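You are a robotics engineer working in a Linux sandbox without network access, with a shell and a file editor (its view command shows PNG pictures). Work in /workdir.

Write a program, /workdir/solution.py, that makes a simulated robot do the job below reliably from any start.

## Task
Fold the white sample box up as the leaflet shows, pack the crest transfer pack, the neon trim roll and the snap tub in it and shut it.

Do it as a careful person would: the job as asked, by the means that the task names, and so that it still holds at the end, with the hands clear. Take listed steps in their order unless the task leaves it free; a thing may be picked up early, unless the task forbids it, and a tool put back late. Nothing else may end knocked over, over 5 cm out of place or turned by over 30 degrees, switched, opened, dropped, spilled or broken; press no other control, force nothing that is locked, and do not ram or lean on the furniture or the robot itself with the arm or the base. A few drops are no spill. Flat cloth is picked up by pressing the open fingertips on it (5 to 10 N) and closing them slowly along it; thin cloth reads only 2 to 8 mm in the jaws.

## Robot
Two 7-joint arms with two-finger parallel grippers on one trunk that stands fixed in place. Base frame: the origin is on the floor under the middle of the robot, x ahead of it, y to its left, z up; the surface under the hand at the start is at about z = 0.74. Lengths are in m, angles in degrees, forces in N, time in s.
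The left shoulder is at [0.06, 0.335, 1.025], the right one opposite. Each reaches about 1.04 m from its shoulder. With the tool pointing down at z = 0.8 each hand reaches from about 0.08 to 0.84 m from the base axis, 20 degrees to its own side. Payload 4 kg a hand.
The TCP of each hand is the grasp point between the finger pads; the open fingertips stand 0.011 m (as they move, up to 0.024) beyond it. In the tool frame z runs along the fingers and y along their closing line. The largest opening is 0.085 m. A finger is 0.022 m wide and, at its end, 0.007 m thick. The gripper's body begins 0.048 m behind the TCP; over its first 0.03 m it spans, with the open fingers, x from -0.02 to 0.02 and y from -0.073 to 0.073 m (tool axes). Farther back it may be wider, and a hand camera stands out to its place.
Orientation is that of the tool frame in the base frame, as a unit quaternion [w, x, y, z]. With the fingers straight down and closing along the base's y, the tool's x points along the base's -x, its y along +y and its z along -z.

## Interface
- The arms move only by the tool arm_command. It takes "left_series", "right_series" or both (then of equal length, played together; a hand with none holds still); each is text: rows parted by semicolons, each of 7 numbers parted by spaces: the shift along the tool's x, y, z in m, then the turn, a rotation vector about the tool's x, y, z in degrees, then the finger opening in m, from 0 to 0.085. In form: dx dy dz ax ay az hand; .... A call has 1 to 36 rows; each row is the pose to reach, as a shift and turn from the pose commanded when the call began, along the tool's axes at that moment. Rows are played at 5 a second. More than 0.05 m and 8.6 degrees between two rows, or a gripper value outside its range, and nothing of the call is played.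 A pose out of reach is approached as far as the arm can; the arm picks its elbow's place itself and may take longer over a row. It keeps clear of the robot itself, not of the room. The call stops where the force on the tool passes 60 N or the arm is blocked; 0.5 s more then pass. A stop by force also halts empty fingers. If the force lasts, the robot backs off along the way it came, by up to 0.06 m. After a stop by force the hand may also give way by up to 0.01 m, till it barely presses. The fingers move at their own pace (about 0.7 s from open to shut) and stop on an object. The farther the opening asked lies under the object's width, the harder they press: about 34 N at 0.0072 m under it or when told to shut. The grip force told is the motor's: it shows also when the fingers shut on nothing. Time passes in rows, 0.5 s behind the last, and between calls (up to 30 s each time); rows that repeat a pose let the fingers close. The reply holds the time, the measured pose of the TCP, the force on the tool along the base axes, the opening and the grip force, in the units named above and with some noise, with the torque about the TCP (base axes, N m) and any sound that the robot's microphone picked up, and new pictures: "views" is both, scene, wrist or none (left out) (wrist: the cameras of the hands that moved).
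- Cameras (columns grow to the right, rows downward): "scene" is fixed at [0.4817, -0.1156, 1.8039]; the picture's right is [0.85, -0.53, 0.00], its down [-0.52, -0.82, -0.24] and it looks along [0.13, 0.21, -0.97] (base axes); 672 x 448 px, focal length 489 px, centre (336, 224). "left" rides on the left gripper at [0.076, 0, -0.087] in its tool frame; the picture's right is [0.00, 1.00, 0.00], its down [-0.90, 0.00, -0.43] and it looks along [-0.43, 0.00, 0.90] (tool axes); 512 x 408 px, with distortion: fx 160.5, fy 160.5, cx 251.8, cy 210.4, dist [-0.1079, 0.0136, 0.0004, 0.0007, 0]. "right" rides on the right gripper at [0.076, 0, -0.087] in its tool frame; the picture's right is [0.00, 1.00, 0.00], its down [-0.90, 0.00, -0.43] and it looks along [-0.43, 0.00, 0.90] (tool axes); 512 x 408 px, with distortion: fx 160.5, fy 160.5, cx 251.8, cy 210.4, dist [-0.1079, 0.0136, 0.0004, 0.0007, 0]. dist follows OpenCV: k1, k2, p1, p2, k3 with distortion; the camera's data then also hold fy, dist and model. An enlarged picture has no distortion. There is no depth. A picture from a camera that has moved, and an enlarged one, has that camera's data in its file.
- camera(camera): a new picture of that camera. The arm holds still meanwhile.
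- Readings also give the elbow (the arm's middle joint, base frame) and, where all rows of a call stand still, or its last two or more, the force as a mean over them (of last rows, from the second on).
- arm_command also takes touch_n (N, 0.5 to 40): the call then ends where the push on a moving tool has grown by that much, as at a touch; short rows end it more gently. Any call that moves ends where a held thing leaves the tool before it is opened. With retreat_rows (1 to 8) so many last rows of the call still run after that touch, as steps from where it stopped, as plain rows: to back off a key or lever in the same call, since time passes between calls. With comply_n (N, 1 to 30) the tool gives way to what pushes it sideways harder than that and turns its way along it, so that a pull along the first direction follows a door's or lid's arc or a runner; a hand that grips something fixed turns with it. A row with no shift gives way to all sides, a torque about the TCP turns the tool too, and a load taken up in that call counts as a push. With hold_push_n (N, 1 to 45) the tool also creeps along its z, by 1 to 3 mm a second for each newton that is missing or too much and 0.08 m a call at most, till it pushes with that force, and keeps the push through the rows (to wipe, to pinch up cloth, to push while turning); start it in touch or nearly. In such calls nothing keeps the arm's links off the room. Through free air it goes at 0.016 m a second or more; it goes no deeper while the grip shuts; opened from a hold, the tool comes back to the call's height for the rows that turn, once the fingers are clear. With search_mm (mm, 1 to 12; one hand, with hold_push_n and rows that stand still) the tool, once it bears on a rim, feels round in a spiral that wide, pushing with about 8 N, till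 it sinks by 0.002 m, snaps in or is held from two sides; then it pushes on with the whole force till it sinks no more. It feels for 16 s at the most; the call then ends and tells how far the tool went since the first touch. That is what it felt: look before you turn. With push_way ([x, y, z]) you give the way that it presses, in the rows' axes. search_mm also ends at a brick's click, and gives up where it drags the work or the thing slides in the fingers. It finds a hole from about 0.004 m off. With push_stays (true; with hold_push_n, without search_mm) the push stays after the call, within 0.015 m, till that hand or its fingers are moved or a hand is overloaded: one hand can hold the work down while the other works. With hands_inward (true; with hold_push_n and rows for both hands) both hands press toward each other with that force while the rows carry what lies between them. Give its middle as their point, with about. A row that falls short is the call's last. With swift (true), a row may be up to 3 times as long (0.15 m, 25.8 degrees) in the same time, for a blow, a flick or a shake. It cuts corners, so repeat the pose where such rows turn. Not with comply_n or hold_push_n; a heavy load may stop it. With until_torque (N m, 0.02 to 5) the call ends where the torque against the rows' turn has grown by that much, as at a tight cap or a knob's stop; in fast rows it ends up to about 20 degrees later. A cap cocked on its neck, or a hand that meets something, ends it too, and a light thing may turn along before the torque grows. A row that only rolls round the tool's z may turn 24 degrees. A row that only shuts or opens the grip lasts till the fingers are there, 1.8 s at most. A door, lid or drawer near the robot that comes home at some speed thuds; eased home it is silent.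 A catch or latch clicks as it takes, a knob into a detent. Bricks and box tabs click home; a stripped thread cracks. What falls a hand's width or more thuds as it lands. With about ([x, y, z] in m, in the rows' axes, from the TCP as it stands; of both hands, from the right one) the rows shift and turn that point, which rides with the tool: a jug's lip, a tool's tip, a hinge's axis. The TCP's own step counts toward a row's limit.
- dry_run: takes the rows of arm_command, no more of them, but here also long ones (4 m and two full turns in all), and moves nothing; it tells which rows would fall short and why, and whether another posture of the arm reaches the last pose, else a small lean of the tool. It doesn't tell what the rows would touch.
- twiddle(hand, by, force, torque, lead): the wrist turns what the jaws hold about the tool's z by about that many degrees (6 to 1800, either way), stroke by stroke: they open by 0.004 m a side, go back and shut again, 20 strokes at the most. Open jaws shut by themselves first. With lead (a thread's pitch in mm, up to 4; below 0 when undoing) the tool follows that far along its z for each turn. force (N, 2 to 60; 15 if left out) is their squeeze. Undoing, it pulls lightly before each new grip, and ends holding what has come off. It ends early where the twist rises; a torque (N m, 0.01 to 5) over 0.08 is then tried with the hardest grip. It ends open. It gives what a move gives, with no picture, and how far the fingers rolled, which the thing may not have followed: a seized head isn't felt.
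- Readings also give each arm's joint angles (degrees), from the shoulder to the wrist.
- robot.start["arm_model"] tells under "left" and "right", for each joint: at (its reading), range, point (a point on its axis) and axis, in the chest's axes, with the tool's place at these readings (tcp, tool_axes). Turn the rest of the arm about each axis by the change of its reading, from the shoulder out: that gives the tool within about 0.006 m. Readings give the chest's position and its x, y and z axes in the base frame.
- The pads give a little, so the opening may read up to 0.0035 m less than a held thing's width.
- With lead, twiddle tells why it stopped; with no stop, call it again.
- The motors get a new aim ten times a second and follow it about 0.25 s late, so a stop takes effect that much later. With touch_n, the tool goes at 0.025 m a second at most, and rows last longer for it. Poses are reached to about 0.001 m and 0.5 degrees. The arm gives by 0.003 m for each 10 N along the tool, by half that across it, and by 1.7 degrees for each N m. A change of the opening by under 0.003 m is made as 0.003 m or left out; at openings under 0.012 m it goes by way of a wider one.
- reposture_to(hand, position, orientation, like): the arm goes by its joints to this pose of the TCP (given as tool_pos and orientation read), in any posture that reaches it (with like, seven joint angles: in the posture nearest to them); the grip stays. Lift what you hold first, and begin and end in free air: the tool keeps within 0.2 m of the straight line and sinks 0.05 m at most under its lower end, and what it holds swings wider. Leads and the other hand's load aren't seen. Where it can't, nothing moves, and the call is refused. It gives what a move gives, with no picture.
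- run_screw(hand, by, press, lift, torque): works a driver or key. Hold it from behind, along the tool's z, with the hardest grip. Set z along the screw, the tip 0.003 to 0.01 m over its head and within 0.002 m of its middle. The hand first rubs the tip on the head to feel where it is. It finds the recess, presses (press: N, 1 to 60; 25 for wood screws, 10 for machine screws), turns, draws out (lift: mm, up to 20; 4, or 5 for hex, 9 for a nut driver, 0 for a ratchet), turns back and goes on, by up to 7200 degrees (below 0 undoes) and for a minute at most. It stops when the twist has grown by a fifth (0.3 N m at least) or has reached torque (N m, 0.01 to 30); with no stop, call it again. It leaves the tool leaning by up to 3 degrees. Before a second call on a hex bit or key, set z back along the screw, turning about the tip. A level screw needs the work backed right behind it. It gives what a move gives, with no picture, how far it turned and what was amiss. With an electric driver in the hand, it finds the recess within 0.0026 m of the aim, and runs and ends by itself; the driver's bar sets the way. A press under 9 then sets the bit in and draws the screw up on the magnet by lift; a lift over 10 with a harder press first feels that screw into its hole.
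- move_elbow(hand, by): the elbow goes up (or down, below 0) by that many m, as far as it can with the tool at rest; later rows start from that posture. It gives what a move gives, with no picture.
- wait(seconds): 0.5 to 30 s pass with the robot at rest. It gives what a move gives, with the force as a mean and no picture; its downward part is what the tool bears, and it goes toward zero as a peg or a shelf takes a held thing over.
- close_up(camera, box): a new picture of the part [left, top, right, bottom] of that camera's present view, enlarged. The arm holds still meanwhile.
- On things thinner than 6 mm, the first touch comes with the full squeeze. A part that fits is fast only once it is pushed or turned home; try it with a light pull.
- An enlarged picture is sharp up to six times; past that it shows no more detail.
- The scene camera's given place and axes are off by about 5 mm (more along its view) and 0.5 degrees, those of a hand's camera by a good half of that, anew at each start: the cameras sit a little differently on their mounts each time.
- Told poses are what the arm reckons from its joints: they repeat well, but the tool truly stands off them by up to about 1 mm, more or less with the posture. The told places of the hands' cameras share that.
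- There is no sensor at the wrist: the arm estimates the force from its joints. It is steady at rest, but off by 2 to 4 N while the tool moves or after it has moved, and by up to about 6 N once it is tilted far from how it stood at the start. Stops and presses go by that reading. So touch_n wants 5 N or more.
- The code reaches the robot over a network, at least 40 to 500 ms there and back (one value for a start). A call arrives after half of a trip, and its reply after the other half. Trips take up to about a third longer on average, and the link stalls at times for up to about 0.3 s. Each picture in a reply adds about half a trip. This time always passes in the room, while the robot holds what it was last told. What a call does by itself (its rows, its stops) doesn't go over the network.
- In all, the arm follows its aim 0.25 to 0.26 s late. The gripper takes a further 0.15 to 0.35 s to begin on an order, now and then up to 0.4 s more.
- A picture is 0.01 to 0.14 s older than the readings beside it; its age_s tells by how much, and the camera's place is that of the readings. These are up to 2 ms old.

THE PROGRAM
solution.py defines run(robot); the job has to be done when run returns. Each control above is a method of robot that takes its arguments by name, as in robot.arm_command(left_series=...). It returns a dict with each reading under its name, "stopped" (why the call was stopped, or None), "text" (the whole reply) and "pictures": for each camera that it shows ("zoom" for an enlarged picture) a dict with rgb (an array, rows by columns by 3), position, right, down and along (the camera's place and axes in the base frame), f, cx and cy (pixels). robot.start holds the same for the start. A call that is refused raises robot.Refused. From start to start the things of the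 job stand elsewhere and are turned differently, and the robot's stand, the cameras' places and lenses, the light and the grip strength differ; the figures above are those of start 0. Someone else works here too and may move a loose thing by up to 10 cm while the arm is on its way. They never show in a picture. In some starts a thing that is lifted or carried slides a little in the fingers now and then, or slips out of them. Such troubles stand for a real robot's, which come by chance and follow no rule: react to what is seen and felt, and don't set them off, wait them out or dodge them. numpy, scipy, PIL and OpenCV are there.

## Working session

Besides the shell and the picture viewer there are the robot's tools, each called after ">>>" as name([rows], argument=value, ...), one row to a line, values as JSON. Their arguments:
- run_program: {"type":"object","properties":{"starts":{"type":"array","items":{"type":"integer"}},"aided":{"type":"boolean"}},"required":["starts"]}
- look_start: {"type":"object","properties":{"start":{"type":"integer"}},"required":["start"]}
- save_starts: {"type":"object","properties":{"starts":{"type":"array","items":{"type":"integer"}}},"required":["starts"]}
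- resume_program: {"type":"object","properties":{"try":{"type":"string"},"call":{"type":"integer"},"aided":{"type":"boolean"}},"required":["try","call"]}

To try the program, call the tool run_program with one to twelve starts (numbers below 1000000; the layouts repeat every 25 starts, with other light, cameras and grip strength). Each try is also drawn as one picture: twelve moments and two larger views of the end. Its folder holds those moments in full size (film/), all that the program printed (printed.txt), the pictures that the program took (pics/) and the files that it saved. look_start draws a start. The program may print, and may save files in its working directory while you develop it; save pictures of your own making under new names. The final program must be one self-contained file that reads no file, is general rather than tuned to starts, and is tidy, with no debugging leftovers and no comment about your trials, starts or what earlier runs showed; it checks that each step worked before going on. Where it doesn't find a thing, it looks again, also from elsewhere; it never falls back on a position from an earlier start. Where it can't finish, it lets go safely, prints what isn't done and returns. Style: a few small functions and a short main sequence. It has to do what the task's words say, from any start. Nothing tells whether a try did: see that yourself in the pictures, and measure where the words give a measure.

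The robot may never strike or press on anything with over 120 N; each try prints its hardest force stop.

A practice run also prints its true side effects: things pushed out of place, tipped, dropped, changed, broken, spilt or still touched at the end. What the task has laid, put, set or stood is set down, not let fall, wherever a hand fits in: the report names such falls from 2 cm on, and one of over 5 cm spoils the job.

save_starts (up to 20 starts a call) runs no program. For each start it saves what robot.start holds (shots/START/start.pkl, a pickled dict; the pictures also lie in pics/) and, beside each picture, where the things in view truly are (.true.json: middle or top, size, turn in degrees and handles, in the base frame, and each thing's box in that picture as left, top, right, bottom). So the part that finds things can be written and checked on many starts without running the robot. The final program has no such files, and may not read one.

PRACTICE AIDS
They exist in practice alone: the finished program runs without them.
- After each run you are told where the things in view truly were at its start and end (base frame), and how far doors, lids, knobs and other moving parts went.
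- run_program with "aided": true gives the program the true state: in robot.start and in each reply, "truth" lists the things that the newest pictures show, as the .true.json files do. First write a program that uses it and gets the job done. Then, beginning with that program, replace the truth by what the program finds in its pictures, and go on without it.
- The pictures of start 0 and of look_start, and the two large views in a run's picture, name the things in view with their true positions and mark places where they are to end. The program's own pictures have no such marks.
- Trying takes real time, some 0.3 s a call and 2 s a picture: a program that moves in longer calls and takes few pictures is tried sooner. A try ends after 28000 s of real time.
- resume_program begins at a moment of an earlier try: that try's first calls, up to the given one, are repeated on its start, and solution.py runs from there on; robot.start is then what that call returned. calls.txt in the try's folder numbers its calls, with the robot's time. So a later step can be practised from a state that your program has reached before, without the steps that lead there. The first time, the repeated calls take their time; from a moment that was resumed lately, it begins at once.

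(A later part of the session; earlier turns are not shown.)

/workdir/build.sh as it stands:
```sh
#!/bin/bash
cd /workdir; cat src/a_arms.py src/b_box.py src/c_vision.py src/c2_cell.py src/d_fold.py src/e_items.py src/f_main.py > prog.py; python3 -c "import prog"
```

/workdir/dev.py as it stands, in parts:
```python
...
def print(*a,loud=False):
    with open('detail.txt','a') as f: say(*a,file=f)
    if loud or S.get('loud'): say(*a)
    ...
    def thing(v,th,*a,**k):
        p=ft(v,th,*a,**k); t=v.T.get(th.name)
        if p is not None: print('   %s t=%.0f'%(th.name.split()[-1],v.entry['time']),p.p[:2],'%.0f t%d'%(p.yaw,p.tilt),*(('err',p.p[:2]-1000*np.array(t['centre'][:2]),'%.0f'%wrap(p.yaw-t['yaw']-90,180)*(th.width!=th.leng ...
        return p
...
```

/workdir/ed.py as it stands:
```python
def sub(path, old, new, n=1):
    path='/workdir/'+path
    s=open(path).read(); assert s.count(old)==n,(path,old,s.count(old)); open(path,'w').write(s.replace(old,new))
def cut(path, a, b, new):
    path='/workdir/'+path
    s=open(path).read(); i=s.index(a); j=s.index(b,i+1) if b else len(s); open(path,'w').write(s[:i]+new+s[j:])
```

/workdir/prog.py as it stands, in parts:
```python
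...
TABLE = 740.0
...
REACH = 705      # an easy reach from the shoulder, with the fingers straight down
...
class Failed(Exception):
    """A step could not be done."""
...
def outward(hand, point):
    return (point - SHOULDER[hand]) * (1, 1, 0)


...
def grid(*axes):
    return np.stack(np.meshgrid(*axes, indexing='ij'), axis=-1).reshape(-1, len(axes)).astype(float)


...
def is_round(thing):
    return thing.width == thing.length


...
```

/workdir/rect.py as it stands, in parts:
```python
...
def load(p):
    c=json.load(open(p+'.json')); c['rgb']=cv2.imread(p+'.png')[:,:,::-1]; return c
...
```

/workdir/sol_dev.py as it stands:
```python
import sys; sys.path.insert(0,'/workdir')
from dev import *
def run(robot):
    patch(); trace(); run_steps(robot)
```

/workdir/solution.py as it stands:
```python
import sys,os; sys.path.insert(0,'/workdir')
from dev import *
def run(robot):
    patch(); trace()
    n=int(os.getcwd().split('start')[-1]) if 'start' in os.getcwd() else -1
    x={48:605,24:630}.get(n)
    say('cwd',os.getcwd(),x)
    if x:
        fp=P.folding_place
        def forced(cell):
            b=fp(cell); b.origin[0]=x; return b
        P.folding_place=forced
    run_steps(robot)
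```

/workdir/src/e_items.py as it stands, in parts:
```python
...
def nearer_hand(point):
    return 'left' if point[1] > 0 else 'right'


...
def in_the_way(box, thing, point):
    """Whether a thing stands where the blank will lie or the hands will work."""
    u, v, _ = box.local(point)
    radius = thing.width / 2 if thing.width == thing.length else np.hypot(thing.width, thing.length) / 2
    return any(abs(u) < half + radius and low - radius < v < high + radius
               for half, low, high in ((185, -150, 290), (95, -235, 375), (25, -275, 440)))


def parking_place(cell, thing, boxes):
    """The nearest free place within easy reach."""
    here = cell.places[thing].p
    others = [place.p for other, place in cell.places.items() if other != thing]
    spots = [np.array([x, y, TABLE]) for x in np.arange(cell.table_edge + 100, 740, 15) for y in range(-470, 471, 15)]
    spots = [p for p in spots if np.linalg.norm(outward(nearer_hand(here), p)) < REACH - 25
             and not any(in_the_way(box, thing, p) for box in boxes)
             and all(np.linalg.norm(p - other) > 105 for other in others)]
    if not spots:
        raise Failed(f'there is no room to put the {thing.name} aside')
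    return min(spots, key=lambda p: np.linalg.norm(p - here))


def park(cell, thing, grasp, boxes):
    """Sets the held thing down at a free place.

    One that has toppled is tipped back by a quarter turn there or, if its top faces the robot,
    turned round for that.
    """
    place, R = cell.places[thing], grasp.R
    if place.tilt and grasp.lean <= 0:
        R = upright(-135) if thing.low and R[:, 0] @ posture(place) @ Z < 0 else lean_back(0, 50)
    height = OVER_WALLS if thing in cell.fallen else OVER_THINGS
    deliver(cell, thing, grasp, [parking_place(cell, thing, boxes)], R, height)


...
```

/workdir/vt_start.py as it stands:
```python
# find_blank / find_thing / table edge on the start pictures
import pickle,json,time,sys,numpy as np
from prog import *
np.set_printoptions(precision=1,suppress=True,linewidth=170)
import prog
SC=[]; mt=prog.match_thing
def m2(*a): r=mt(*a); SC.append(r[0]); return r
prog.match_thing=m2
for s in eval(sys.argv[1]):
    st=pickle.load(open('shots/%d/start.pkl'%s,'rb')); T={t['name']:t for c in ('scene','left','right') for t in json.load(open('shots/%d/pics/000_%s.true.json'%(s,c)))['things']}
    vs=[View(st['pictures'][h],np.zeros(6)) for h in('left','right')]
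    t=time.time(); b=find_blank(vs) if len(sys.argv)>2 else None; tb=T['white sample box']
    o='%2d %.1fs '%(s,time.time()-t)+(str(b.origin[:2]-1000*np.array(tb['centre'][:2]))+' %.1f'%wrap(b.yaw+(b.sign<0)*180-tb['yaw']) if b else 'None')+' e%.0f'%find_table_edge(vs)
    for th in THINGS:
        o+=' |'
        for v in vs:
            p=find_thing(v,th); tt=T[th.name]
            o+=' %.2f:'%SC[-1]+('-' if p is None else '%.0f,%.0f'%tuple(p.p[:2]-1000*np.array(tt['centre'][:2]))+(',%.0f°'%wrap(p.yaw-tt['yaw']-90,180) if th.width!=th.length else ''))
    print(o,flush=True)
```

```bash
cd /workdir && cat > e11.py <<'E'
from ed import *
cut('src/e_items.py','def parking_place(','def park(','''def parking_place(cell, thing, boxes):
    """The nearest free place within easy reach, well off the table's edge and the other things if there is room."""
    here = cell.places[thing].p
    others = [place.p for other, place in cell.places.items() if other != thing]
    for margin, apart in ((100, 105), (50, 80)):
        spots = [p for p in grid(np.arange(cell.table_edge + margin, 740, 15), range(-470, 471, 15), [TABLE])
                 if np.linalg.norm(outward(nearer_hand(here), p)) < REACH - 25
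                 and not any(in_the_way(box, thing, p) for box in boxes)
                 and all(np.linalg.norm(p - other) > apart for other in others)]
        if spots:
            return min(spots, key=lambda p: np.linalg.norm(p - here))
    raise Failed(f'there is no room to put the {thing.name} aside')


''')
sub('src/e_items.py',"thing.width / 2 if thing.width == thing.length else","thing.width / 2 if is_round(thing) else")
E
python3 e11.py && ./build.sh; OMP_NUM_THREADS=1 python3 parksim.py; OMP_NUM_THREADS=1 python3 vt_start.py "range(25)"; cp sol_dev.py solution.py
```

```text
normal 0 / 60
normal far 0 / 60
mirrored 0 / 60
mirrored 560 0 / 60
 0 0.0s None e457 | 0.67:-2,5,6° 0.55:3,-4,12° | 0.93:-3,-3 0.87:2,-2 | 0.55:-3,-2 0.45:1,-0
 1 0.0s None e458 | 0.60:-1,3,-8° 0.57:-0,8,-1° | 0.87:-2,5 0.96:2,-1 | 0.74:-3,6 0.85:2,-2
 2 0.0s None e454 | 0.36:- 0.49:-2,-9,-12° | 0.80:-6,5 0.76:2,-4 | 0.61:-7,7 0.68:2,-3
 3 0.0s None e455 | 0.05:- 0.42:0,9,-28° | 0.85:-3,1 0.36:- | 0.69:0,-0 0.81:1,2
 4 0.0s None e457 | 0.55:-2,-4,2° 0.50:6,-1,8° | 0.85:-2,2 0.81:3,-2 | 0.67:-1,2 0.31:-
 5 0.0s None e454 | 0.12:- 0.31:- | 0.81:3,-4 0.79:-6,3 | 0.72:0,-1 0.74:-4,2
 6 0.0s None e457 | 0.50:-1,0,-4° 0.29:- | 0.69:-4,6 0.62:-0,-1 | 0.67:0,8 0.74:2,-1
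 7 0.0s None e459 | 0.61:1,4,-4° 0.59:-3,5,12° | 0.89:5,7 0.89:0,-0 | 0.63:5,7 0.74:1,1
 8 0.0s None e460 | 0.67:1,3,1° 0.47:6,-6,-0° | 0.83:1,-6 0.81:0,-4 | 0.73:-1,-8 0.84:3,-2
 9 0.0s None e456 | 0.53:-4,-0,2° 0.36:- | 0.87:1,-1 0.83:-1,-1 | 0.67:1,-2 0.67:-4,1
10 0.0s None e454 | 0.29:- 0.59:-1,0,2° | 0.86:-3,-2 0.91:-1,-5 | 0.74:-3,-3 0.79:-1,-5
11 0.0s None e455 | 0.53:1,8,11° 0.44:-5,-3,-24° | 0.78:2,-1 0.69:-3,1 | 0.70:2,-2 0.63:-0,0
12 0.0s None e452 | 0.60:-6,-6,-6° 0.10:- | 0.73:-8,-6 0.81:1,-5 | 0.69:-8,-6 0.76:1,-6
13 0.0s None e459 | 0.66:-1,5,-4° 0.52:2,-1,0° | 0.85:4,-3 0.83:-1,1 | 0.00:- 0.62:-1,1
14 0.0s None e457 | 0.37:- 0.45:8,10,21° | 0.90:-2,4 0.94:8,-6 | 0.62:-1,3 0.58:13,-5
15 0.0s None e457 | 0.73:-1,-2,-2° 0.44:5,-1,2° | 0.89:-1,-3 0.87:5,-6 | 0.67:-0,-4 0.67:6,-5
16 0.0s None e458 | 0.44:2,-1,-3° 0.59:-2,7,-12° | 0.85:1,0 0.72:0,1 | 0.71:0,-0 0.77:0,1
17 0.0s None e459 | 0.31:- 0.50:-2,-2,34° | 0.87:1,8 0.86:0,-3 | 0.53:-1,8 0.61:-1,-2
18 0.0s None e456 | 0.38:- 0.44:-2,-16,-2° | 0.80:-1,-1 0.09:- | 0.62:-0,-3 0.64:-2,-3
19 0.0s None e452 | 0.52:-1,4,-3° 0.58:-5,8,2° | 0.93:-5,-1 0.96:-6,-2 | 0.72:-3,-4 0.69:-6,-1
20 0.0s None e449 | 0.53:-8,-2,-9° 0.31:- | 0.79:-12,8 0.87:4,-2 | 0.57:-14,7 0.68:5,-1
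21 0.0s None e455 | 0.48:-1,3,-4° 0.50:-2,-3,-12° | 0.66:-8,3 0.66:-5,-5 | 0.69:-5,3 0.74:-3,-2
22 0.0s None e458 | 0.00:- 0.30:- | 0.77:2,4 0.30:- | 0.65:2,3 0.73:3,-5
23 0.0s None e502 | 0.53:-5,6,4° 0.47:2,-1,-6° | 0.81:-5,4 0.82:1,-4 | 0.56:-5,4 0.53:2,-5
24 0.0s None e506 | 0.00:- 0.46:3,-4,13° | 0.71:-2,-3 0.81:6,-2 | 0.68:-2,-5 0.69:4,-2
```

>>> run_program(starts=[73,74,94,68,56,47], aided=true)

```text
start 73: the program ran to its end; ended at 710 s after 298 calls; force stops 0; side effects: none; picture: runs/090_start73/film.png
truly, at the start (base frame, m): white sample box middle [0.669, 0.103, 0.741], turned 168.0 degrees; crest transfer pack middle [0.631, 0.351, 0.751], turned 95.0 degrees; white sample box inside top [0.668, 0.102, 0.743], turned 168.0 degrees; neon trim roll middle [0.688, -0.285, 0.752], turned -2.0 degrees; snap tub middle [0.796, -0.301, 0.755], turned 169.0 degrees; white sample box right side middle [0.56, 0.126, 0.741], turned to 0.0 degrees (shut 90.0, open 0.0); white sample box right front ear middle [0.582, 0.231, 0.741], turned to -0.0 degrees (shut 90.0, open 0.0); white sample box right back ear middle [0.539, 0.023, 0.741], turned to 0.0 degrees (shut 90.0, open 0.0); white sample box front wall middle [0.69, 0.207, 0.741], turned to -0.0 degrees (shut 90.0, open 0.0); white sample box wall top middle [0.696, 0.234, 0.741], turned to -0.0 degrees (shut 90.0, open 0.0); white sample box inner wall middle [0.701, 0.26, 0.741], turned to 0.0 degrees (shut 90.0, open 0.0); white sample box right lid wing middle [0.528, -0.081, 0.741], turned to 0.0 degrees (shut 90.0, open 0.0); white sample box back wall middle [0.647, 0.0, 0.741], turned to -0.0 degrees (shut 90.0, open 0.0)
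truly, at the end (base frame, m): white sample box inside top [0.612, 0.056, 0.743], turned 178.0 degrees; white sample box wall top middle [0.614, 0.136, 0.79], turned to 90.6 degrees (shut 90.0, open 0.0); white sample box front wall middle [0.614, 0.14, 0.766], turned to 89.4 degrees (shut 90.0, open 0.0); white sample box inner wall middle [0.614, 0.133, 0.766], turned to 88.6 degrees (shut 90.0, open 0.0); white sample box lid flap middle [0.614, 0.128, 0.77], turned to 87.1 degrees (shut 90.0, open 0.0); white sample box left front ear middle [0.672, 0.135, 0.766], turned to 89.6 degrees (shut 90.0, open 0.0); white sample box lid middle [0.612, 0.051, 0.79], turned to 92.4 degrees (shut 90.0, open 0.0); white sample box left lid wing middle [0.693, 0.052, 0.771], turned to 90.9 degrees (shut 90.0, open 0.0); white sample box right lid wing middle [0.53, 0.056, 0.771], turned to 91.7 degrees (shut 90.0, open 0.0); white sample box left side middle [0.699, 0.055, 0.766], turned to 89.2 degrees (shut 90.0, open 0.0); white sample box right side middle [0.525, 0.06, 0.766], turned to 89.2 degrees (shut 90.0, open 0.0); white sample box back wall middle [0.609, -0.025, 0.766], turned to 87.3 degrees (shut 90.0, open 0.0)
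truly, parts that move: white sample box right side turns from 90 (shut) to 0 (open) degrees: 0 at the start, -0.1 to 146.6 on the way, 89.2 at the end; white sample box right front ear turns from 90 (shut) to 0 (open) degrees: -0 at the start, -27.9 to 158.4 on the way, 89.6 at the end; white sample box right back ear turns from 90 (shut) to 0 (open) degrees: 0 at the start, -27.9 to 152.5 on the way, 89.4 at the end; white sample box front wall turns from 90 (shut) to 0 (open) degrees: -0 at the start, -0 to 90.7 on the way, 89.4 at the end; white sample box wall top turns from 90 (shut) to 0 (open) degrees: -0 at the start, -0 to 97.3 on the way, 90.6 at the end; white sample box inner wall turns from 90 (shut) to 0 (open) degrees: 0 at the start, 0 to 108.9 on the way, 88.6 at the end; white sample box right lid wing turns from 90 (shut) to 0 (open) degrees: 0 at the start, 0 to 155.4 on the way, 91.7 at the end; white sample box back wall turns from 90 (shut) to 0 (open) degrees: -0 at the start, -0.1 to 90.5 on the way, 87.3 at the end
DONE t=710

start 74: the program ran to its end; ended at 684 s after 289 calls; force stops 0; side effects: none; picture: runs/090_start74/film.png
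truly, at the start (base frame, m): white sample box middle [0.656, 0.124, 0.741], turned 163.0 degrees; crest transfer pack middle [0.697, 0.401, 0.751], turned 117.0 degrees; white sample box inside top [0.655, 0.122, 0.743], turned 163.0 degrees; neon trim roll middle [0.817, -0.173, 0.752], turned -142.0 degrees; snap tub middle [0.675, -0.317, 0.755], turned -67.0 degrees; white sample box lid flap middle [0.567, -0.165, 0.741], turned to 0.0 degrees (shut 90.0, open 0.0); white sample box right lid wing middle [0.498, -0.046, 0.741], turned to 0.0 degrees (shut 90.0, open 0.0); white sample box lid middle [0.595, -0.073, 0.741], turned to 0.0 degrees (shut 90.0, open 0.0); white sample box left lid wing middle [0.69, -0.106, 0.741], turned to 0.0 degrees (shut 90.0, open 0.0); white sample box right front ear middle [0.581, 0.259, 0.741], turned to -0.0 degrees (shut 90.0, open 0.0); white sample box back wall middle [0.624, 0.023, 0.741], turned to -0.0 degrees (shut 90.0, open 0.0); white sample box right side middle [0.55, 0.157, 0.741], turned to 0.0 degrees (shut 90.0, open 0.0); white sample box right back ear middle [0.519, 0.056, 0.741], turned to 0.0 degrees (shut 90.0, open 0.0); white sample box left back ear middle [0.73, -0.009, 0.741], turned to 0.0 degrees (shut 90.0, open 0.0); white sample box front wall middle [0.687, 0.225, 0.741], turned to -0.0 degrees (shut 90.0, open 0.0); white sample box wall top middle [0.695, 0.251, 0.741], turned to -0.0 degrees (shut 90.0, open 0.0)
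truly, at the end (base frame, m): white sample box middle [0.598, 0.053, 0.741], turned 179.0 degrees; white sample box inside top [0.598, 0.051, 0.743], turned 179.0 degrees; white sample box wall top middle [0.599, 0.132, 0.79], turned to 89.9 degrees (shut 90.0, open 0.0); white sample box front wall middle [0.599, 0.135, 0.766], turned to 89.4 degrees (shut 90.0, open 0.0); white sample box lid flap middle [0.599, 0.123, 0.773], turned to 87.8 degrees (shut 90.0, open 0.0); white sample box inner wall middle [0.599, 0.128, 0.766], turned to 89.2 degrees (shut 90.0, open 0.0); white sample box left front ear middle [0.656, 0.131, 0.766], turned to 89.6 degrees (shut 90.0, open 0.0); white sample box lid middle [0.598, 0.046, 0.791], turned to 91.6 degrees (shut 90.0, open 0.0); white sample box left lid wing middle [0.68, 0.048, 0.773], turned to 89.8 degrees (shut 90.0, open 0.0); white sample box right side middle [0.511, 0.054, 0.766], turned to 89.2 degrees (shut 90.0, open 0.0); white sample box left side middle [0.684, 0.052, 0.766], turned to 89.2 degrees (shut 90.0, open 0.0); white sample box back wall middle [0.596, -0.03, 0.766], turned to 87.3 degrees (shut 90.0, open 0.0)
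truly, parts that move: white sample box lid flap turns from 90 (shut) to 0 (open) degrees: 0 at the start, 0 to 103.1 on the way, 87.8 at the end; white sample box right lid wing turns from 90 (shut) to 0 (open) degrees: 0 at the start, -1 to 155.9 on the way, 91.9 at the end; white sample box lid turns from 90 (shut) to 0 (open) degrees: 0 at the start, 0 to 91.6 on the way, 91.6 at the end; white sample box left lid wing turns from 90 (shut) to 0 (open) degrees: 0 at the start, 0 to 152.2 on the way, 89.8 at the end; white sample box right front ear turns from 90 (shut) to 0 (open) degrees: -0 at the start, -27.9 to 153.6 on the way, 89.6 at the end; white sample box back wall turns from 90 (shut) to 0 (open) degrees: -0 at the start, -0.1 to 90.5 on the way, 87.3 at the end; white sample box right side turns from 90 (shut) to 0 (open) degrees: 0 at the start, -1.1 to 146.7 on the way, 89.2 at the end; white sample box right back ear turns from 90 (shut) to 0 (open) degrees: 0 at the start, -27.9 to 151.3 on the way, 89.4 at the end
DONE t=684

start 94: the program ran to its end; ended at 699 s after 302 calls; force stops 0; side effects: none; picture: runs/090_start94/film.png
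truly, at the start (base frame, m): white sample box middle [0.659, 0.009, 0.741], turned 152.0 degrees; crest transfer pack middle [0.546, 0.398, 0.751], turned 75.0 degrees; white sample box inside top [0.658, 0.008, 0.743], turned 152.0 degrees; neon trim roll middle [0.514, -0.371, 0.752], turned 144.0 degrees; snap tub middle [0.637, -0.307, 0.755], turned -153.0 degrees; white sample box right front ear middle [0.612, 0.156, 0.741], turned to -0.0 degrees (shut 90.0, open 0.0); white sample box lid flap middle [0.517, -0.258, 0.741], turned to 0.0 degrees (shut 90.0, open 0.0); white sample box right side middle [0.561, 0.061, 0.741], turned to 0.0 degrees (shut 90.0, open 0.0); white sample box lid middle [0.562, -0.173, 0.741], turned to 0.0 degrees (shut 90.0, open 0.0); white sample box right lid wing middle [0.472, -0.129, 0.741], turned to 0.0 degrees (shut 90.0, open 0.0); white sample box left lid wing middle [0.649, -0.223, 0.741], turned to 0.0 degrees (shut 90.0, open 0.0); white sample box front wall middle [0.709, 0.102, 0.741], turned to -0.0 degrees (shut 90.0, open 0.0); white sample box back wall middle [0.609, -0.084, 0.741], turned to -0.0 degrees (shut 90.0, open 0.0); white sample box wall top middle [0.721, 0.127, 0.741], turned to -0.0 degrees (shut 90.0, open 0.0); white sample box right back ear middle [0.512, -0.032, 0.741], turned to 0.0 degrees (shut 90.0, open 0.0); white sample box inner wall middle [0.734, 0.15, 0.741], turned to 0.0 degrees (shut 90.0, open 0.0)
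truly, at the end (base frame, m): white sample box inside top [0.563, 0.054, 0.743], turned 179.0 degrees; white sample box wall top middle [0.563, 0.134, 0.789], turned to 90.9 degrees (shut 90.0, open 0.0); white sample box front wall middle [0.563, 0.138, 0.766], turned to 89.4 degrees (shut 90.0, open 0.0); white sample box inner wall middle [0.563, 0.131, 0.766], turned to 88.3 degrees (shut 90.0, open 0.0); white sample box lid flap middle [0.563, 0.126, 0.771], turned to 87.2 degrees (shut 90.0, open 0.0); white sample box lid middle [0.563, 0.049, 0.79], turned to 92.4 degrees (shut 90.0, open 0.0); white sample box left lid wing middle [0.644, 0.051, 0.771], turned to 91.5 degrees (shut 90.0, open 0.0); white sample box right lid wing middle [0.482, 0.053, 0.771], turned to 92.9 degrees (shut 90.0, open 0.0); white sample box left side middle [0.65, 0.055, 0.766], turned to 89.3 degrees (shut 90.0, open 0.0); white sample box right side middle [0.476, 0.057, 0.766], turned to 89.3 degrees (shut 90.0, open 0.0); white sample box back wall middle [0.562, -0.027, 0.766], turned to 87.3 degrees (shut 90.0, open 0.0)
truly, parts that move: white sample box right front ear turns from 90 (shut) to 0 (open) degrees: -0 at the start, -28.3 to 156.6 on the way, 89.6 at the end; white sample box lid flap turns from 90 (shut) to 0 (open) degrees: 0 at the start, 0 to 102.3 on the way, 87.2 at the end; white sample box right side turns from 90 (shut) to 0 (open) degrees: 0 at the start, -0.1 to 146.8 on the way, 89.3 at the end; white sample box lid turns from 90 (shut) to 0 (open) degrees: 0 at the start, -0.1 to 92.4 on the way, 92.4 at the end; white sample box right lid wing turns from 90 (shut) to 0 (open) degrees: 0 at the start, 0 to 157.7 on the way, 92.9 at the end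; white sample box left lid wing turns from 90 (shut) to 0 (open) degrees: 0 at the start, 0 to 155.3 on the way, 91.5 at the end; white sample box front wall turns from 90 (shut) to 0 (open) degrees: -0 at the start, -0 to 90.6 on the way, 89.4 at the end; white sample box back wall turns from 90 (shut) to 0 (open) degrees: -0 at the start, -0.1 to 90.5 on the way, 87.3 at the end
DONE t=699

start 68: the program ran to its end; ended at 675 s after 301 calls; force stops 0; side effects: none; picture: runs/090_start68/film.png
truly, at the start (base frame, m): white sample box middle [0.585, -0.057, 0.741], turned -16.0 degrees; crest transfer pack middle [0.613, 0.393, 0.751], turned 71.0 degrees; white sample box inside top [0.586, -0.055, 0.743], turned -16.0 degrees; neon trim roll middle [0.778, -0.242, 0.752], turned 158.0 degrees; snap tub middle [0.736, -0.333, 0.755], turned 55.0 degrees; white sample box inner wall middle [0.54, -0.21, 0.741], turned to 0.0 degrees (shut 90.0, open 0.0); white sample box wall top middle [0.548, -0.185, 0.741], turned to -0.0 degrees (shut 90.0, open 0.0); white sample box left back ear middle [0.509, 0.075, 0.741], turned to 0.0 degrees (shut 90.0, open 0.0); white sample box left lid wing middle [0.548, 0.172, 0.741], turned to 0.0 degrees (shut 90.0, open 0.0); white sample box front wall middle [0.555, -0.158, 0.741], turned to -0.0 degrees (shut 90.0, open 0.0); white sample box left front ear middle [0.449, -0.129, 0.741], turned to -0.0 degrees (shut 90.0, open 0.0); white sample box left side middle [0.479, -0.026, 0.741], turned to 0.0 degrees (shut 90.0, open 0.0); white sample box back wall middle [0.615, 0.045, 0.741], turned to -0.0 degrees (shut 90.0, open 0.0); white sample box right front ear middle [0.661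, -0.191, 0.741], turned to -0.0 degrees (shut 90.0, open 0.0); white sample box lid middle [0.643, 0.141, 0.741], turned to 0.0 degrees (shut 90.0, open 0.0); white sample box lid flap middle [0.671, 0.233, 0.741], turned to 0.0 degrees (shut 90.0, open 0.0)
truly, at the end (base frame, m): white sample box middle [0.559, -0.057, 0.741], turned -2.0 degrees; white sample box inside top [0.559, -0.055, 0.743], turned -2.0 degrees; white sample box wall top middle [0.555, -0.135, 0.79], turned to 90.1 degrees (shut 90.0, open 0.0); white sample box front wall middle [0.555, -0.139, 0.766], turned to 89.4 degrees (shut 90.0, open 0.0); white sample box inner wall middle [0.555, -0.132, 0.766], turned to 89.0 degrees (shut 90.0, open 0.0); white sample box lid flap middle [0.556, -0.127, 0.77], turned to 87.1 degrees (shut 90.0, open 0.0); white sample box lid middle [0.559, -0.05, 0.79], turned to 92.5 degrees (shut 90.0, open 0.0); white sample box right lid wing middle [0.641, -0.056, 0.771], turned to 90.6 degrees (shut 90.0, open 0.0); white sample box left lid wing middle [0.477, -0.049, 0.771], turned to 91.3 degrees (shut 90.0, open 0.0); white sample box right side middle [0.645, -0.061, 0.766], turned to 89.2 degrees (shut 90.0, open 0.0); white sample box left side middle [0.472, -0.053, 0.766], turned to 89.2 degrees (shut 90.0, open 0.0); white sample box back wall middle [0.562, 0.026, 0.766], turned to 87.3 degrees (shut 90.0, open 0.0); white sample box right back ear middle [0.622, 0.019, 0.766], turned to 89.4 degrees (shut 90.0, open 0.0)
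truly, parts that move: white sample box inner wall turns from 90 (shut) to 0 (open) degrees: 0 at the start, 0 to 108.9 on the way, 89 at the end; white sample box wall top turns from 90 (shut) to 0 (open) degrees: -0 at the start, -0 to 97.1 on the way, 90.1 at the end; white sample box left back ear turns from 90 (shut) to 0 (open) degrees: 0 at the start, -27.9 to 152.1 on the way, 89.4 at the end; white sample box left lid wing turns from 90 (shut) to 0 (open) degrees: 0 at the start, 0 to 155 on the way, 91.3 at the end; white sample box front wall turns from 90 (shut) to 0 (open) degrees: -0 at the start, -0 to 90.6 on the way, 89.4 at the end; white sample box left front ear turns from 90 (shut) to 0 (open) degrees: -0 at the start, -27.9 to 152.3 on the way, 89.6 at the end; white sample box left side turns from 90 (shut) to 0 (open) degrees: 0 at the start, 0 to 146.5 on the way, 89.2 at the end; white sample box back wall turns from 90 (shut) to 0 (open) degrees: -0 at the start, -0.1 to 90.5 on the way, 87.3 at the end
DONE t=675

start 56: the program ran to its end; ended at 703 s after 305 calls; force stops 0; side effects: none; picture: runs/090_start56/film.png
truly, at the start (base frame, m): white sample box middle [0.635, -0.086, 0.741], turned -1.0 degrees; crest transfer pack middle [0.581, 0.333, 0.751], turned 176.0 degrees; white sample box inside top [0.635, -0.084, 0.743], turned -1.0 degrees; neon trim roll middle [0.771, -0.38, 0.752], turned 104.0 degrees; snap tub middle [0.538, -0.507, 0.755], turned 47.0 degrees; white sample box left lid wing middle [0.54, 0.126, 0.741], turned to 0.0 degrees (shut 90.0, open 0.0); white sample box left back ear middle [0.527, 0.022, 0.741], turned to 0.0 degrees (shut 90.0, open 0.0); white sample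 box lid middle [0.64, 0.12, 0.741], turned to 0.0 degrees (shut 90.0, open 0.0); white sample box inner wall middle [0.631, -0.246, 0.741], turned to 0.0 degrees (shut 90.0, open 0.0); white sample box lid flap middle [0.643, 0.216, 0.741], turned to 0.0 degrees (shut 90.0, open 0.0); white sample box back wall middle [0.638, 0.02, 0.741], turned to -0.0 degrees (shut 90.0, open 0.0); white sample box wall top middle [0.631, -0.219, 0.741], turned to -0.0 degrees (shut 90.0, open 0.0); white sample box left front ear middle [0.522, -0.191, 0.741], turned to -0.0 degrees (shut 90.0, open 0.0); white sample box front wall middle [0.632, -0.192, 0.741], turned to -0.0 degrees (shut 90.0, open 0.0); white sample box right lid wing middle [0.741, 0.121, 0.741], turned to 0.0 degrees (shut 90.0, open 0.0); white sample box left side middle [0.524, -0.083, 0.741], turned to 0.0 degrees (shut 90.0, open 0.0)
truly, at the end (base frame, m): white sample box inside top [0.55, -0.053, 0.743], turned 1.0 degrees; white sample box wall top middle [0.552, -0.133, 0.79], turned to 89.8 degrees (shut 90.0, open 0.0); white sample box front wall middle [0.552, -0.137, 0.766], turned to 89.4 degrees (shut 90.0, open 0.0); white sample box inner wall middle [0.552, -0.13, 0.766], turned to 89.4 degrees (shut 90.0, open 0.0); white sample box lid flap middle [0.552, -0.125, 0.771], turned to 87.2 degrees (shut 90.0, open 0.0); white sample box lid middle [0.55, -0.048, 0.79], turned to 92.3 degrees (shut 90.0, open 0.0); white sample box left lid wing middle [0.469, -0.052, 0.771], turned to 92.6 degrees (shut 90.0, open 0.0); white sample box right side middle [0.637, -0.053, 0.766], turned to 89.2 degrees (shut 90.0, open 0.0); white sample box left side middle [0.464, -0.056, 0.766],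 turned to 89.2 degrees (shut 90.0, open 0.0); white sample box back wall middle [0.549, 0.028, 0.766], turned to 87.3 degrees (shut 90.0, open 0.0); white sample box right back ear middle [0.609, 0.025, 0.766], turned to 89.4 degrees (shut 90.0, open 0.0)
truly, parts that move: white sample box left lid wing turns from 90 (shut) to 0 (open) degrees: 0 at the start, -0.1 to 157 on the way, 92.6 at the end; white sample box left back ear turns from 90 (shut) to 0 (open) degrees: 0 at the start, -27.9 to 151.5 on the way, 89.4 at the end; white sample box lid turns from 90 (shut) to 0 (open) degrees: 0 at the start, 0 to 92.3 on the way, 92.3 at the end; white sample box inner wall turns from 90 (shut) to 0 (open) degrees: 0 at the start, 0 to 109.4 on the way, 89.4 at the end; white sample box lid flap turns from 90 (shut) to 0 (open) degrees: 0 at the start, 0 to 99.4 on the way, 87.2 at the end; white sample box back wall turns from 90 (shut) to 0 (open) degrees: -0 at the start, -0.1 to 90.5 on the way, 87.3 at the end; white sample box wall top turns from 90 (shut) to 0 (open) degrees: -0 at the start, -0 to 97 on the way, 89.8 at the end; white sample box left front ear turns from 90 (shut) to 0 (open) degrees: -0 at the start, -27.9 to 156.5 on the way, 89.6 at the end
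DONE t=703

start 47: the program ran to its end; ended at 794 s after 282 calls; force stops 0; side effects: none; picture: runs/090_start47/film.png
truly, at the start (base frame, m): white sample box middle [0.604, -0.111, 0.741], turned 9.0 degrees; crest transfer pack middle [0.714, 0.233, 0.751], turned 178.0 degrees; white sample box inside top [0.604, -0.109, 0.743], turned 9.0 degrees; neon trim roll middle [0.695, -0.444, 0.752], turned 97.0 degrees; snap tub middle [0.622, -0.346, 0.755], turned -170.0 degrees; white sample box left lid wing middle [0.473, 0.081, 0.741], turned to 0.0 degrees (shut 90.0, open 0.0); white sample box left back ear middle [0.479, -0.023, 0.741], turned to 0.0 degrees (shut 90.0, open 0.0); white sample box lid middle [0.573, 0.093, 0.741], turned to 0.0 degrees (shut 90.0, open 0.0); white sample box back wall middle [0.588, -0.006, 0.741], turned to -0.0 degrees (shut 90.0, open 0.0); white sample box lid flap middle [0.559, 0.188, 0.741], turned to 0.0 degrees (shut 90.0, open 0.0); white sample box left side middle [0.494, -0.127, 0.741], turned to 0.0 degrees (shut 90.0, open 0.0); white sample box right lid wing middle [0.672, 0.111, 0.741], turned to 0.0 degrees (shut 90.0, open 0.0); white sample box right back ear middle [0.697, 0.01, 0.741], turned to 0.0 degrees (shut 90.0, open 0.0); white sample box left front ear middle [0.511, -0.234, 0.741], turned to -0.0 degrees (shut 90.0, open 0.0); white sample box inner wall middle [0.628, -0.269, 0.741], turned to 0.0 degrees (shut 90.0, open 0.0); white sample box wall top middle [0.624, -0.243, 0.741], turned to -0.0 degrees (shut 90.0, open 0.0)
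truly, at the end (base frame, m): white sample box wall top middle [0.561, -0.138, 0.789], turned to 91.4 degrees (shut 90.0, open 0.0); white sample box front wall middle [0.561, -0.141, 0.766], turned to 89.4 degrees (shut 90.0, open 0.0); white sample box lid flap middle [0.561, -0.13, 0.771], turned to 87.4 degrees (shut 90.0, open 0.0); white sample box inner wall middle [0.561, -0.134, 0.766], turned to 87.7 degrees (shut 90.0, open 0.0); white sample box lid middle [0.559, -0.052, 0.79], turned to 92.1 degrees (shut 90.0, open 0.0); white sample box right lid wing middle [0.641, -0.054, 0.772], turned to 92.6 degrees (shut 90.0, open 0.0); white sample box left lid wing middle [0.479, -0.057, 0.772], turned to 93.2 degrees (shut 90.0, open 0.0); white sample box right side middle [0.646, -0.058, 0.766], turned to 89.4 degrees (shut 90.0, open 0.0); white sample box left side middle [0.473, -0.061, 0.766], turned to 89.3 degrees (shut 90.0, open 0.0); white sample box back wall middle [0.558, 0.023, 0.766], turned to 87.3 degrees (shut 90.0, open 0.0); white sample box right back ear middle [0.618, 0.02, 0.766], turned to 89.4 degrees (shut 90.0, open 0.0); leaflet middle [0.89, -0.118, 0.873], turned -106.0 degrees
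truly, parts that move: white sample box left lid wing turns from 90 (shut) to 0 (open) degrees: 0 at the start, -0.1 to 157.3 on the way, 93.2 at the end; white sample box left back ear turns from 90 (shut) to 0 (open) degrees: 0 at the start, -27.9 to 151.7 on the way, 89.4 at the end; white sample box lid turns from 90 (shut) to 0 (open) degrees: 0 at the start, 0 to 92.1 on the way, 92.1 at the end; white sample box back wall turns from 90 (shut) to 0 (open) degrees: -0 at the start, -0.6 to 90.5 on the way, 87.3 at the end; white sample box lid flap turns from 90 (shut) to 0 (open) degrees: 0 at the start, 0 to 100.7 on the way, 87.4 at the end; white sample box left side turns from 90 (shut) to 0 (open) degrees: 0 at the start, 0 to 146.5 on the way, 89.3 at the end; white sample box right lid wing turns from 90 (shut) to 0 (open) degrees: 0 at the start, 0 to 156.4 on the way, 92.6 at the end; white sample box right back ear turns from 90 (shut) to 0 (open) degrees: 0 at the start, -24.8 to 152.1 on the way, 89.4 at the end
DONE t=794
```

```bash
cd /workdir; python3 summ.py 090; grep -c "out of reach" runs/090_*/trace.txt; sed -n '/== place_blank/,$p' runs/090_start47/detail.txt | grep -E "MOVE|==|t=.*\['" | cut -c1-140
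```

```text
090_start47 table=34 cameras=47 blank=59 sides=73 ears=106 wall=133 edges=112 lid=46 all=97 lid=78
    t=417.0 ['roll_front_wall'] stopped in row 19 (right hand): the held thing left the tool; the comm
    outlines ['-87.0', '-85.0']
090_start56 table=30 cameras=39 blank=52 sides=65 ears=89 wall=83 edges=96 lid=39 all=138 lid=67
    roll t=569 [585.7 -71.2] 0 t0 err [-1.3  5.8]
    t=589.9 ['deliver'] stopped in row 13 (right hand): the held thing left the tool; the comm
    outlines ['-86.0', '-85.5']
090_start68 table=30 cameras=37 blank=45 sides=64 ears=90 wall=82 edges=93 lid=39 all=126 lid=65
    t=498.1 ['deliver'] stopped in row 12 (left hand): the held thing left the tool; the comma
    roll t=577 [592.  -75.2] 0 t0 err [-1.   5.8]
    outlines ['-87.0', '-85.0']
090_start73 table=30 cameras=40 blank=69 sides=66 ears=92 wall=86 edges=101 lid=42 all=106 lid=70
    t=353.4 ['roll_front_wall'] stopped in row 22 (left hand): the held thing left the tool; the comma
    t=675.8 ['tuck_flap'] stopped in row 3 (right hand): the held thing left the tool; the comma
    outlines ['-86.5', '-86.0']
090_start74 table=32 cameras=39 blank=71 sides=66 ears=93 wall=83 edges=97 lid=42 all=87 lid=68
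    roll t=578 [633.8  68.7] 0 t0 err [-0.2 -5.3]
    t=648.4 ['tuck_flap'] stopped in row 4 (right hand): the held thing left the tool; the comma
    outlines ['-87.5', '-87.0']
090_start94 table=32 cameras=39 blank=85 sides=67 ears=90 wall=87 edges=96 lid=40 all=90 lid=68
    t=365.9 ['roll_front_wall'] stopped in row 13 (left hand): the held thing left the tool; the comma
    t=369.6 ['roll_front_wall'] stopped in row 13 (left hand): the held thing left the tool; the comma
    seen t=409 r n=76 566.2,50.6,-1.0 err 2.2,-1.4,-1.0
    seen t=438 r n=67 566.3,50.3,-1.2 err 2.3,-1.7,-0.2 *fwg 92/92
    seen t=491 r n=46 566.7,48.1,-1.0 err 1.7,-3.9,-0.0 *f 53/49
    outlines ['-86.5', '-85.0']
runs/090_start47/trace.txt:0
runs/090_start56/trace.txt:0
runs/090_start68/trace.txt:0
runs/090_start73/trace.txt:0
runs/090_start74/trace.txt:0
runs/090_start94/trace.txt:0
== place_blank t=81.5
   TRUE MOVE crest transfer pack [714. 233. 751.] -> [715. 295. 751.] tilt 0
== fold_sides t=140.3
== fold_ears t=213.5
== lock_front_wall t=319.8
   t=417.0 ['roll_front_wall'] stopped in row 19 (right hand): the held thing left the tool; the comm 
   t=434.6 ['seat_tabs']  ['heard: click, click']
== fold_lid_edges t=453.0
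== raise_lid t=564.5
== pack_all t=610.9
   TRUE MOVE crest transfer pack [715. 295. 751.] -> [521. -58. 754.] tilt 0
   t=671.0 ['deliver'] stopped in row 6 (right hand): the force on the tool changed by as muc 
   TRUE MOVE neon trim roll [ 695. -444.  752.] -> [598. -80. 755.] tilt 0
   TRUE MOVE snap tub [ 622. -346.  755.] -> [597. -23. 758.] tilt 0
== shut_lid t=708.3
== withdraw t=786.1
```

```bash
cd /workdir && cat > lf3.py <<'E'
import pickle,sys
from prog import *
L=pickle.load(open('runs/090_start47/log.pkl','rb'))
print([(e['stage'][:7],round(e['time']),'L' if 'leaflet' in e['T'] else '-') for e in L])
for e in L:
    if 'leaflet' in e['T']: print(e['T']['leaflet']); break
E
OMP_NUM_THREADS=1 python3 lf3.py; cp prog.py solution.py; awk 'length>120' solution.py; python3 -m pyflakes solution.py 2>&1 | head
```

```text
[('survey_', 20, '-'), ('survey_', 25, '-'), ('calibra', 39, '-'), ('calibra', 45, '-'), ('calibra', 52, '-'), ('calibra', 62, '-'), ('calibra', 68, '-'), ('calibra', 75, '-'), ('place_b', 86, '-'), ('place_b', 90, '-'), ('place_b', 108, '-'), ('place_b', 118, '-'), ('place_b', 136, '-'), ('fold_si', 147, '-'), ('fold_si', 181, '-'), ('fold_si', 214, '-'), ('fold_ea', 236, '-'), ('fold_ea', 257, '-'), ('fold_ea', 269, '-'), ('fold_ea', 292, '-'), ('fold_ea', 312, '-'), ('lock_fr', 327, '-'), ('lock_fr', 363, '-'), ('lock_fr', 368, '-'), ('lock_fr', 396, '-'), ('fold_li', 456, '-'), ('fold_li', 466, '-'), ('fold_li', 498, '-'), ('fold_li', 530, '-'), ('fold_li', 558, '-'), ('raise_l', 566, '-'), ('raise_l', 611, '-'), ('pack_al', 626, '-'), ('pack_al', 645, '-'), ('pack_al', 656, 'L'), ('pack_al', 674, '-'), ('pack_al', 683, '-'), ('pack_al', 702, '-'), ('shut_li', 711, '-'), ('shut_li', 779, 'L'), ('shut_li', 786, 'L')]
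{'name': 'leaflet', 'centre': [0.89, -0.118, 0.873], 'size': [0.42, 0.193, 0.265], 'yaw': -106.0, 'tilt': 0, 'foot_top_z': [0.74, 1.005]}
python3.13: No module named pyflakes
```

>>> run_program(starts=[98,99,100,103,105,107,108,109,112,114,119,120], aided=false)

```text
start 98: the program ran to its end; ended at 672 s after 260 calls; force stops 0; side effects: none; picture: runs/091_start98/film.png
truly, at the start (base frame, m): white sample box middle [0.669, 0.103, 0.741], turned 168.0 degrees; crest transfer pack middle [0.631, 0.351, 0.751], turned 95.0 degrees; white sample box inside top [0.668, 0.102, 0.743], turned 168.0 degrees; neon trim roll middle [0.688, -0.285, 0.752], turned -2.0 degrees; snap tub middle [0.796, -0.301, 0.755], turned 169.0 degrees; white sample box right side middle [0.56, 0.126, 0.741], turned to 0.0 degrees (shut 90.0, open 0.0); white sample box right back ear middle [0.539, 0.023, 0.741], turned to 0.0 degrees (shut 90.0, open 0.0); white sample box right front ear middle [0.582, 0.231, 0.741], turned to -0.0 degrees (shut 90.0, open 0.0); white sample box right lid wing middle [0.528, -0.081, 0.741], turned to 0.0 degrees (shut 90.0, open 0.0); white sample box back wall middle [0.647, 0.0, 0.741], turned to -0.0 degrees (shut 90.0, open 0.0); white sample box front wall middle [0.69, 0.207, 0.741], turned to -0.0 degrees (shut 90.0, open 0.0); white sample box wall top middle [0.696, 0.234, 0.741], turned to -0.0 degrees (shut 90.0, open 0.0); white sample box inner wall middle [0.701, 0.26, 0.741], turned to 0.0 degrees (shut 90.0, open 0.0); white sample box lid middle [0.627, -0.099, 0.741], turned to 0.0 degrees (shut 90.0, open 0.0)
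truly, at the end (base frame, m): white sample box inside top [0.603, 0.057, 0.743], turned 179.0 degrees; white sample box wall top middle [0.604, 0.137, 0.79], turned to 90.0 degrees (shut 90.0, open 0.0); white sample box front wall middle [0.605, 0.141, 0.766], turned to 89.4 degrees (shut 90.0, open 0.0); white sample box inner wall middle [0.604, 0.134, 0.766], turned to 89.2 degrees (shut 90.0, open 0.0); white sample box lid flap middle [0.604, 0.129, 0.771], turned to 87.2 degrees (shut 90.0, open 0.0); white sample box lid middle [0.603, 0.052, 0.79], turned to 92.3 degrees (shut 90.0, open 0.0); white sample box left lid wing middle [0.685, 0.054, 0.772], turned to 89.9 degrees (shut 90.0, open 0.0); white sample box left side middle [0.69, 0.058, 0.766], turned to 89.2 degrees (shut 90.0, open 0.0); white sample box right lid wing middle [0.522, 0.056, 0.772], turned to 92.6 degrees (shut 90.0, open 0.0); white sample box right side middle [0.517, 0.06, 0.766], turned to 89.2 degrees (shut 90.0, open 0.0); white sample box back wall middle [0.602, -0.024, 0.766], turned to 87.3 degrees (shut 90.0, open 0.0)
truly, parts that move: white sample box right side turns from 90 (shut) to 0 (open) degrees: 0 at the start, -0.2 to 146.5 on the way, 89.2 at the end; white sample box right back ear turns from 90 (shut) to 0 (open) degrees: 0 at the start, -27.9 to 150.2 on the way, 89.4 at the end; white sample box right front ear turns from 90 (shut) to 0 (open) degrees: -0 at the start, -27.9 to 155.3 on the way, 89.6 at the end; white sample box right lid wing turns from 90 (shut) to 0 (open) degrees: 0 at the start, -0.1 to 157.4 on the way, 92.6 at the end; white sample box back wall turns from 90 (shut) to 0 (open) degrees: -0 at the start, -0.1 to 90.5 on the way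, 87.3 at the end; white sample box front wall turns from 90 (shut) to 0 (open) degrees: -0 at the start, -0 to 90.7 on the way, 89.4 at the end; white sample box wall top turns from 90 (shut) to 0 (open) degrees: -0 at the start, -0 to 97.8 on the way, 90 at the end; white sample box inner wall turns from 90 (shut) to 0 (open) degrees: 0 at the start, 0 to 108.6 on the way, 89.2 at the end
The box is folded, packed and shut.

start 99: the program ran to its end; ended at 640 s after 244 calls; force stops 0; side effects: none; picture: runs/091_start99/film.png
truly, at the start (base frame, m): white sample box middle [0.656, 0.124, 0.741], turned 163.0 degrees; crest transfer pack middle [0.697, 0.401, 0.751], turned 117.0 degrees; white sample box inside top [0.655, 0.122, 0.743], turned 163.0 degrees; neon trim roll middle [0.817, -0.173, 0.752], turned -142.0 degrees; snap tub middle [0.675, -0.317, 0.755], turned -67.0 degrees; white sample box lid flap middle [0.567, -0.165, 0.741], turned to 0.0 degrees (shut 90.0, open 0.0); white sample box lid middle [0.595, -0.073, 0.741], turned to 0.0 degrees (shut 90.0, open 0.0); white sample box right lid wing middle [0.498, -0.046, 0.741], turned to 0.0 degrees (shut 90.0, open 0.0); white sample box left lid wing middle [0.69, -0.106, 0.741], turned to 0.0 degrees (shut 90.0, open 0.0); white sample box right front ear middle [0.581, 0.259, 0.741], turned to -0.0 degrees (shut 90.0, open 0.0); white sample box right side middle [0.55, 0.157, 0.741], turned to 0.0 degrees (shut 90.0, open 0.0); white sample box back wall middle [0.624, 0.023, 0.741], turned to -0.0 degrees (shut 90.0, open 0.0); white sample box right back ear middle [0.519, 0.056, 0.741], turned to 0.0 degrees (shut 90.0, open 0.0); white sample box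 front wall middle [0.687, 0.225, 0.741], turned to -0.0 degrees (shut 90.0, open 0.0); white sample box left back ear middle [0.73, -0.009, 0.741], turned to 0.0 degrees (shut 90.0, open 0.0); white sample box wall top middle [0.695, 0.251, 0.741], turned to -0.0 degrees (shut 90.0, open 0.0)
truly, at the end (base frame, m): white sample box inside top [0.604, 0.056, 0.743], turned -179.0 degrees; white sample box wall top middle [0.603, 0.136, 0.79], turned to 89.8 degrees (shut 90.0, open 0.0); white sample box front wall middle [0.603, 0.139, 0.766], turned to 89.4 degrees (shut 90.0, open 0.0); white sample box lid flap middle [0.603, 0.128, 0.772], turned to 87.6 degrees (shut 90.0, open 0.0); white sample box inner wall middle [0.603, 0.132, 0.766], turned to 89.4 degrees (shut 90.0, open 0.0); white sample box lid middle [0.604, 0.05, 0.791], turned to 91.9 degrees (shut 90.0, open 0.0); white sample box left lid wing middle [0.686, 0.054, 0.772], turned to 90.4 degrees (shut 90.0, open 0.0); white sample box right lid wing middle [0.522, 0.053, 0.772], turned to 91.6 degrees (shut 90.0, open 0.0); white sample box left side middle [0.691, 0.058, 0.766], turned to 89.2 degrees (shut 90.0, open 0.0); white sample box right side middle [0.517, 0.056, 0.766], turned to 89.2 degrees (shut 90.0, open 0.0); white sample box back wall middle [0.605, -0.025, 0.766], turned to 87.3 degrees (shut 90.0, open 0.0)
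truly, parts that move: white sample box lid flap turns from 90 (shut) to 0 (open) degrees: 0 at the start, 0 to 100.8 on the way, 87.6 at the end; white sample box lid turns from 90 (shut) to 0 (open) degrees: 0 at the start, 0 to 91.9 on the way, 91.9 at the end; white sample box right lid wing turns from 90 (shut) to 0 (open) degrees: 0 at the start, 0 to 155.3 on the way, 91.6 at the end; white sample box left lid wing turns from 90 (shut) to 0 (open) degrees: 0 at the start, 0 to 153.1 on the way, 90.4 at the end; white sample box right front ear turns from 90 (shut) to 0 (open) degrees: -0 at the start, -27.9 to 152.7 on the way, 89.6 at the end; white sample box right side turns from 90 (shut) to 0 (open) degrees: 0 at the start, -0.1 to 146.3 on the way, 89.2 at the end; white sample box back wall turns from 90 (shut) to 0 (open) degrees: -0 at the start, -0 to 90.5 on the way, 87.3 at the end; white sample box right back ear turns from 90 (shut) to 0 (open) degrees: 0 at the start, -27.9 to 153.2 on the way, 89.4 at the end
The box is folded, packed and shut.

start 100: the program ran to its end; ended at 605 s after 239 calls; force stops 0; side effects: none; picture: runs/091_start100/film.png
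truly, at the start (base frame, m): white sample box middle [0.612, -0.028, 0.741], turned -17.0 degrees; crest transfer pack middle [0.583, 0.423, 0.751], turned 141.0 degrees; white sample box inside top [0.613, -0.026, 0.743], turned -17.0 degrees; neon trim roll middle [0.572, -0.278, 0.752], turned 64.0 degrees; snap tub middle [0.714, -0.339, 0.755], turned -26.0 degrees; white sample box inner wall middle [0.566, -0.181, 0.741], turned to 0.0 degrees (shut 90.0, open 0.0); white sample box wall top middle [0.574, -0.155, 0.741], turned to -0.0 degrees (shut 90.0, open 0.0); white sample box front wall middle [0.582, -0.129, 0.741], turned to -0.0 degrees (shut 90.0, open 0.0); white sample box left front ear middle [0.475, -0.099, 0.741], turned to -0.0 degrees (shut 90.0, open 0.0); white sample box left back ear middle [0.537, 0.105, 0.741], turned to 0.0 degrees (shut 90.0, open 0.0); white sample box left side middle [0.506, 0.004, 0.741], turned to 0.0 degrees (shut 90.0, open 0.0); white sample box left lid wing middle [0.576, 0.202, 0.741], turned to 0.0 degrees (shut 90.0, open 0.0); white sample box right front ear middle [0.687, -0.162, 0.741], turned to -0.0 degrees (shut 90.0, open 0.0); white sample box back wall middle [0.643, 0.074, 0.741], turned to -0.0 degrees (shut 90.0, open 0.0); white sample box lid middle [0.671, 0.17, 0.741], turned to 0.0 degrees (shut 90.0, open 0.0); white sample box right side middle [0.718, -0.06, 0.741], turned to 0.0 degrees (shut 90.0, open 0.0)
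truly, at the end (base frame, m): white sample box middle [0.554, -0.075, 0.741], turned -2.0 degrees; white sample box inside top [0.554, -0.073, 0.743], turned -2.0 degrees; white sample box wall top middle [0.552, -0.153, 0.789], turned to 91.0 degrees (shut 90.0, open 0.0); white sample box front wall middle [0.551, -0.156, 0.766], turned to 89.4 degrees (shut 90.0, open 0.0); white sample box lid flap middle [0.552, -0.145, 0.772], turned to 87.6 degrees (shut 90.0, open 0.0); white sample box lid middle [0.555, -0.067, 0.791], turned to 91.8 degrees (shut 90.0, open 0.0); white sample box right lid wing middle [0.636, -0.074, 0.772], turned to 89.8 degrees (shut 90.0, open 0.0); white sample box left lid wing middle [0.473, -0.068, 0.772], turned to 92.3 degrees (shut 90.0, open 0.0); white sample box right side middle [0.641, -0.078, 0.766], turned to 89.4 degrees (shut 90.0, open 0.0); white sample box left side middle [0.468, -0.072, 0.766], turned to 89.4 degrees (shut 90.0, open 0.0); white sample box back wall middle [0.557, 0.008, 0.766], turned to 87.3 degrees (shut 90.0, open 0.0); white sample box right back ear middle [0.617, 0.002, 0.766], turned to 89.4 degrees (shut 90.0, open 0.0)
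truly, parts that move: white sample box inner wall turns from 90 (shut) to 0 (open) degrees: 0 at the start, 0 to 107.8 on the way, 88.2 at the end; white sample box wall top turns from 90 (shut) to 0 (open) degrees: -0 at the start, -0 to 97.3 on the way, 91 at the end; white sample box front wall turns from 90 (shut) to 0 (open) degrees: -0 at the start, -0 to 90.7 on the way, 89.4 at the end; white sample box left front ear turns from 90 (shut) to 0 (open) degrees: -0 at the start, -28.1 to 154.3 on the way, 89.6 at the end; white sample box left back ear turns from 90 (shut) to 0 (open) degrees: 0 at the start, -28 to 150.2 on the way, 89.4 at the end; white sample box left side turns from 90 (shut) to 0 (open) degrees: 0 at the start, -0.1 to 146.8 on the way, 89.4 at the end; white sample box left lid wing turns from 90 (shut) to 0 (open) degrees: 0 at the start, 0 to 156.9 on the way, 92.3 at the end; white sample box right front ear turns from 90 (shut) to 0 (open) degrees: -0 at the start, -21.6 to 150.8 on the way, 89.6 at the end
The box is folded, packed and shut.

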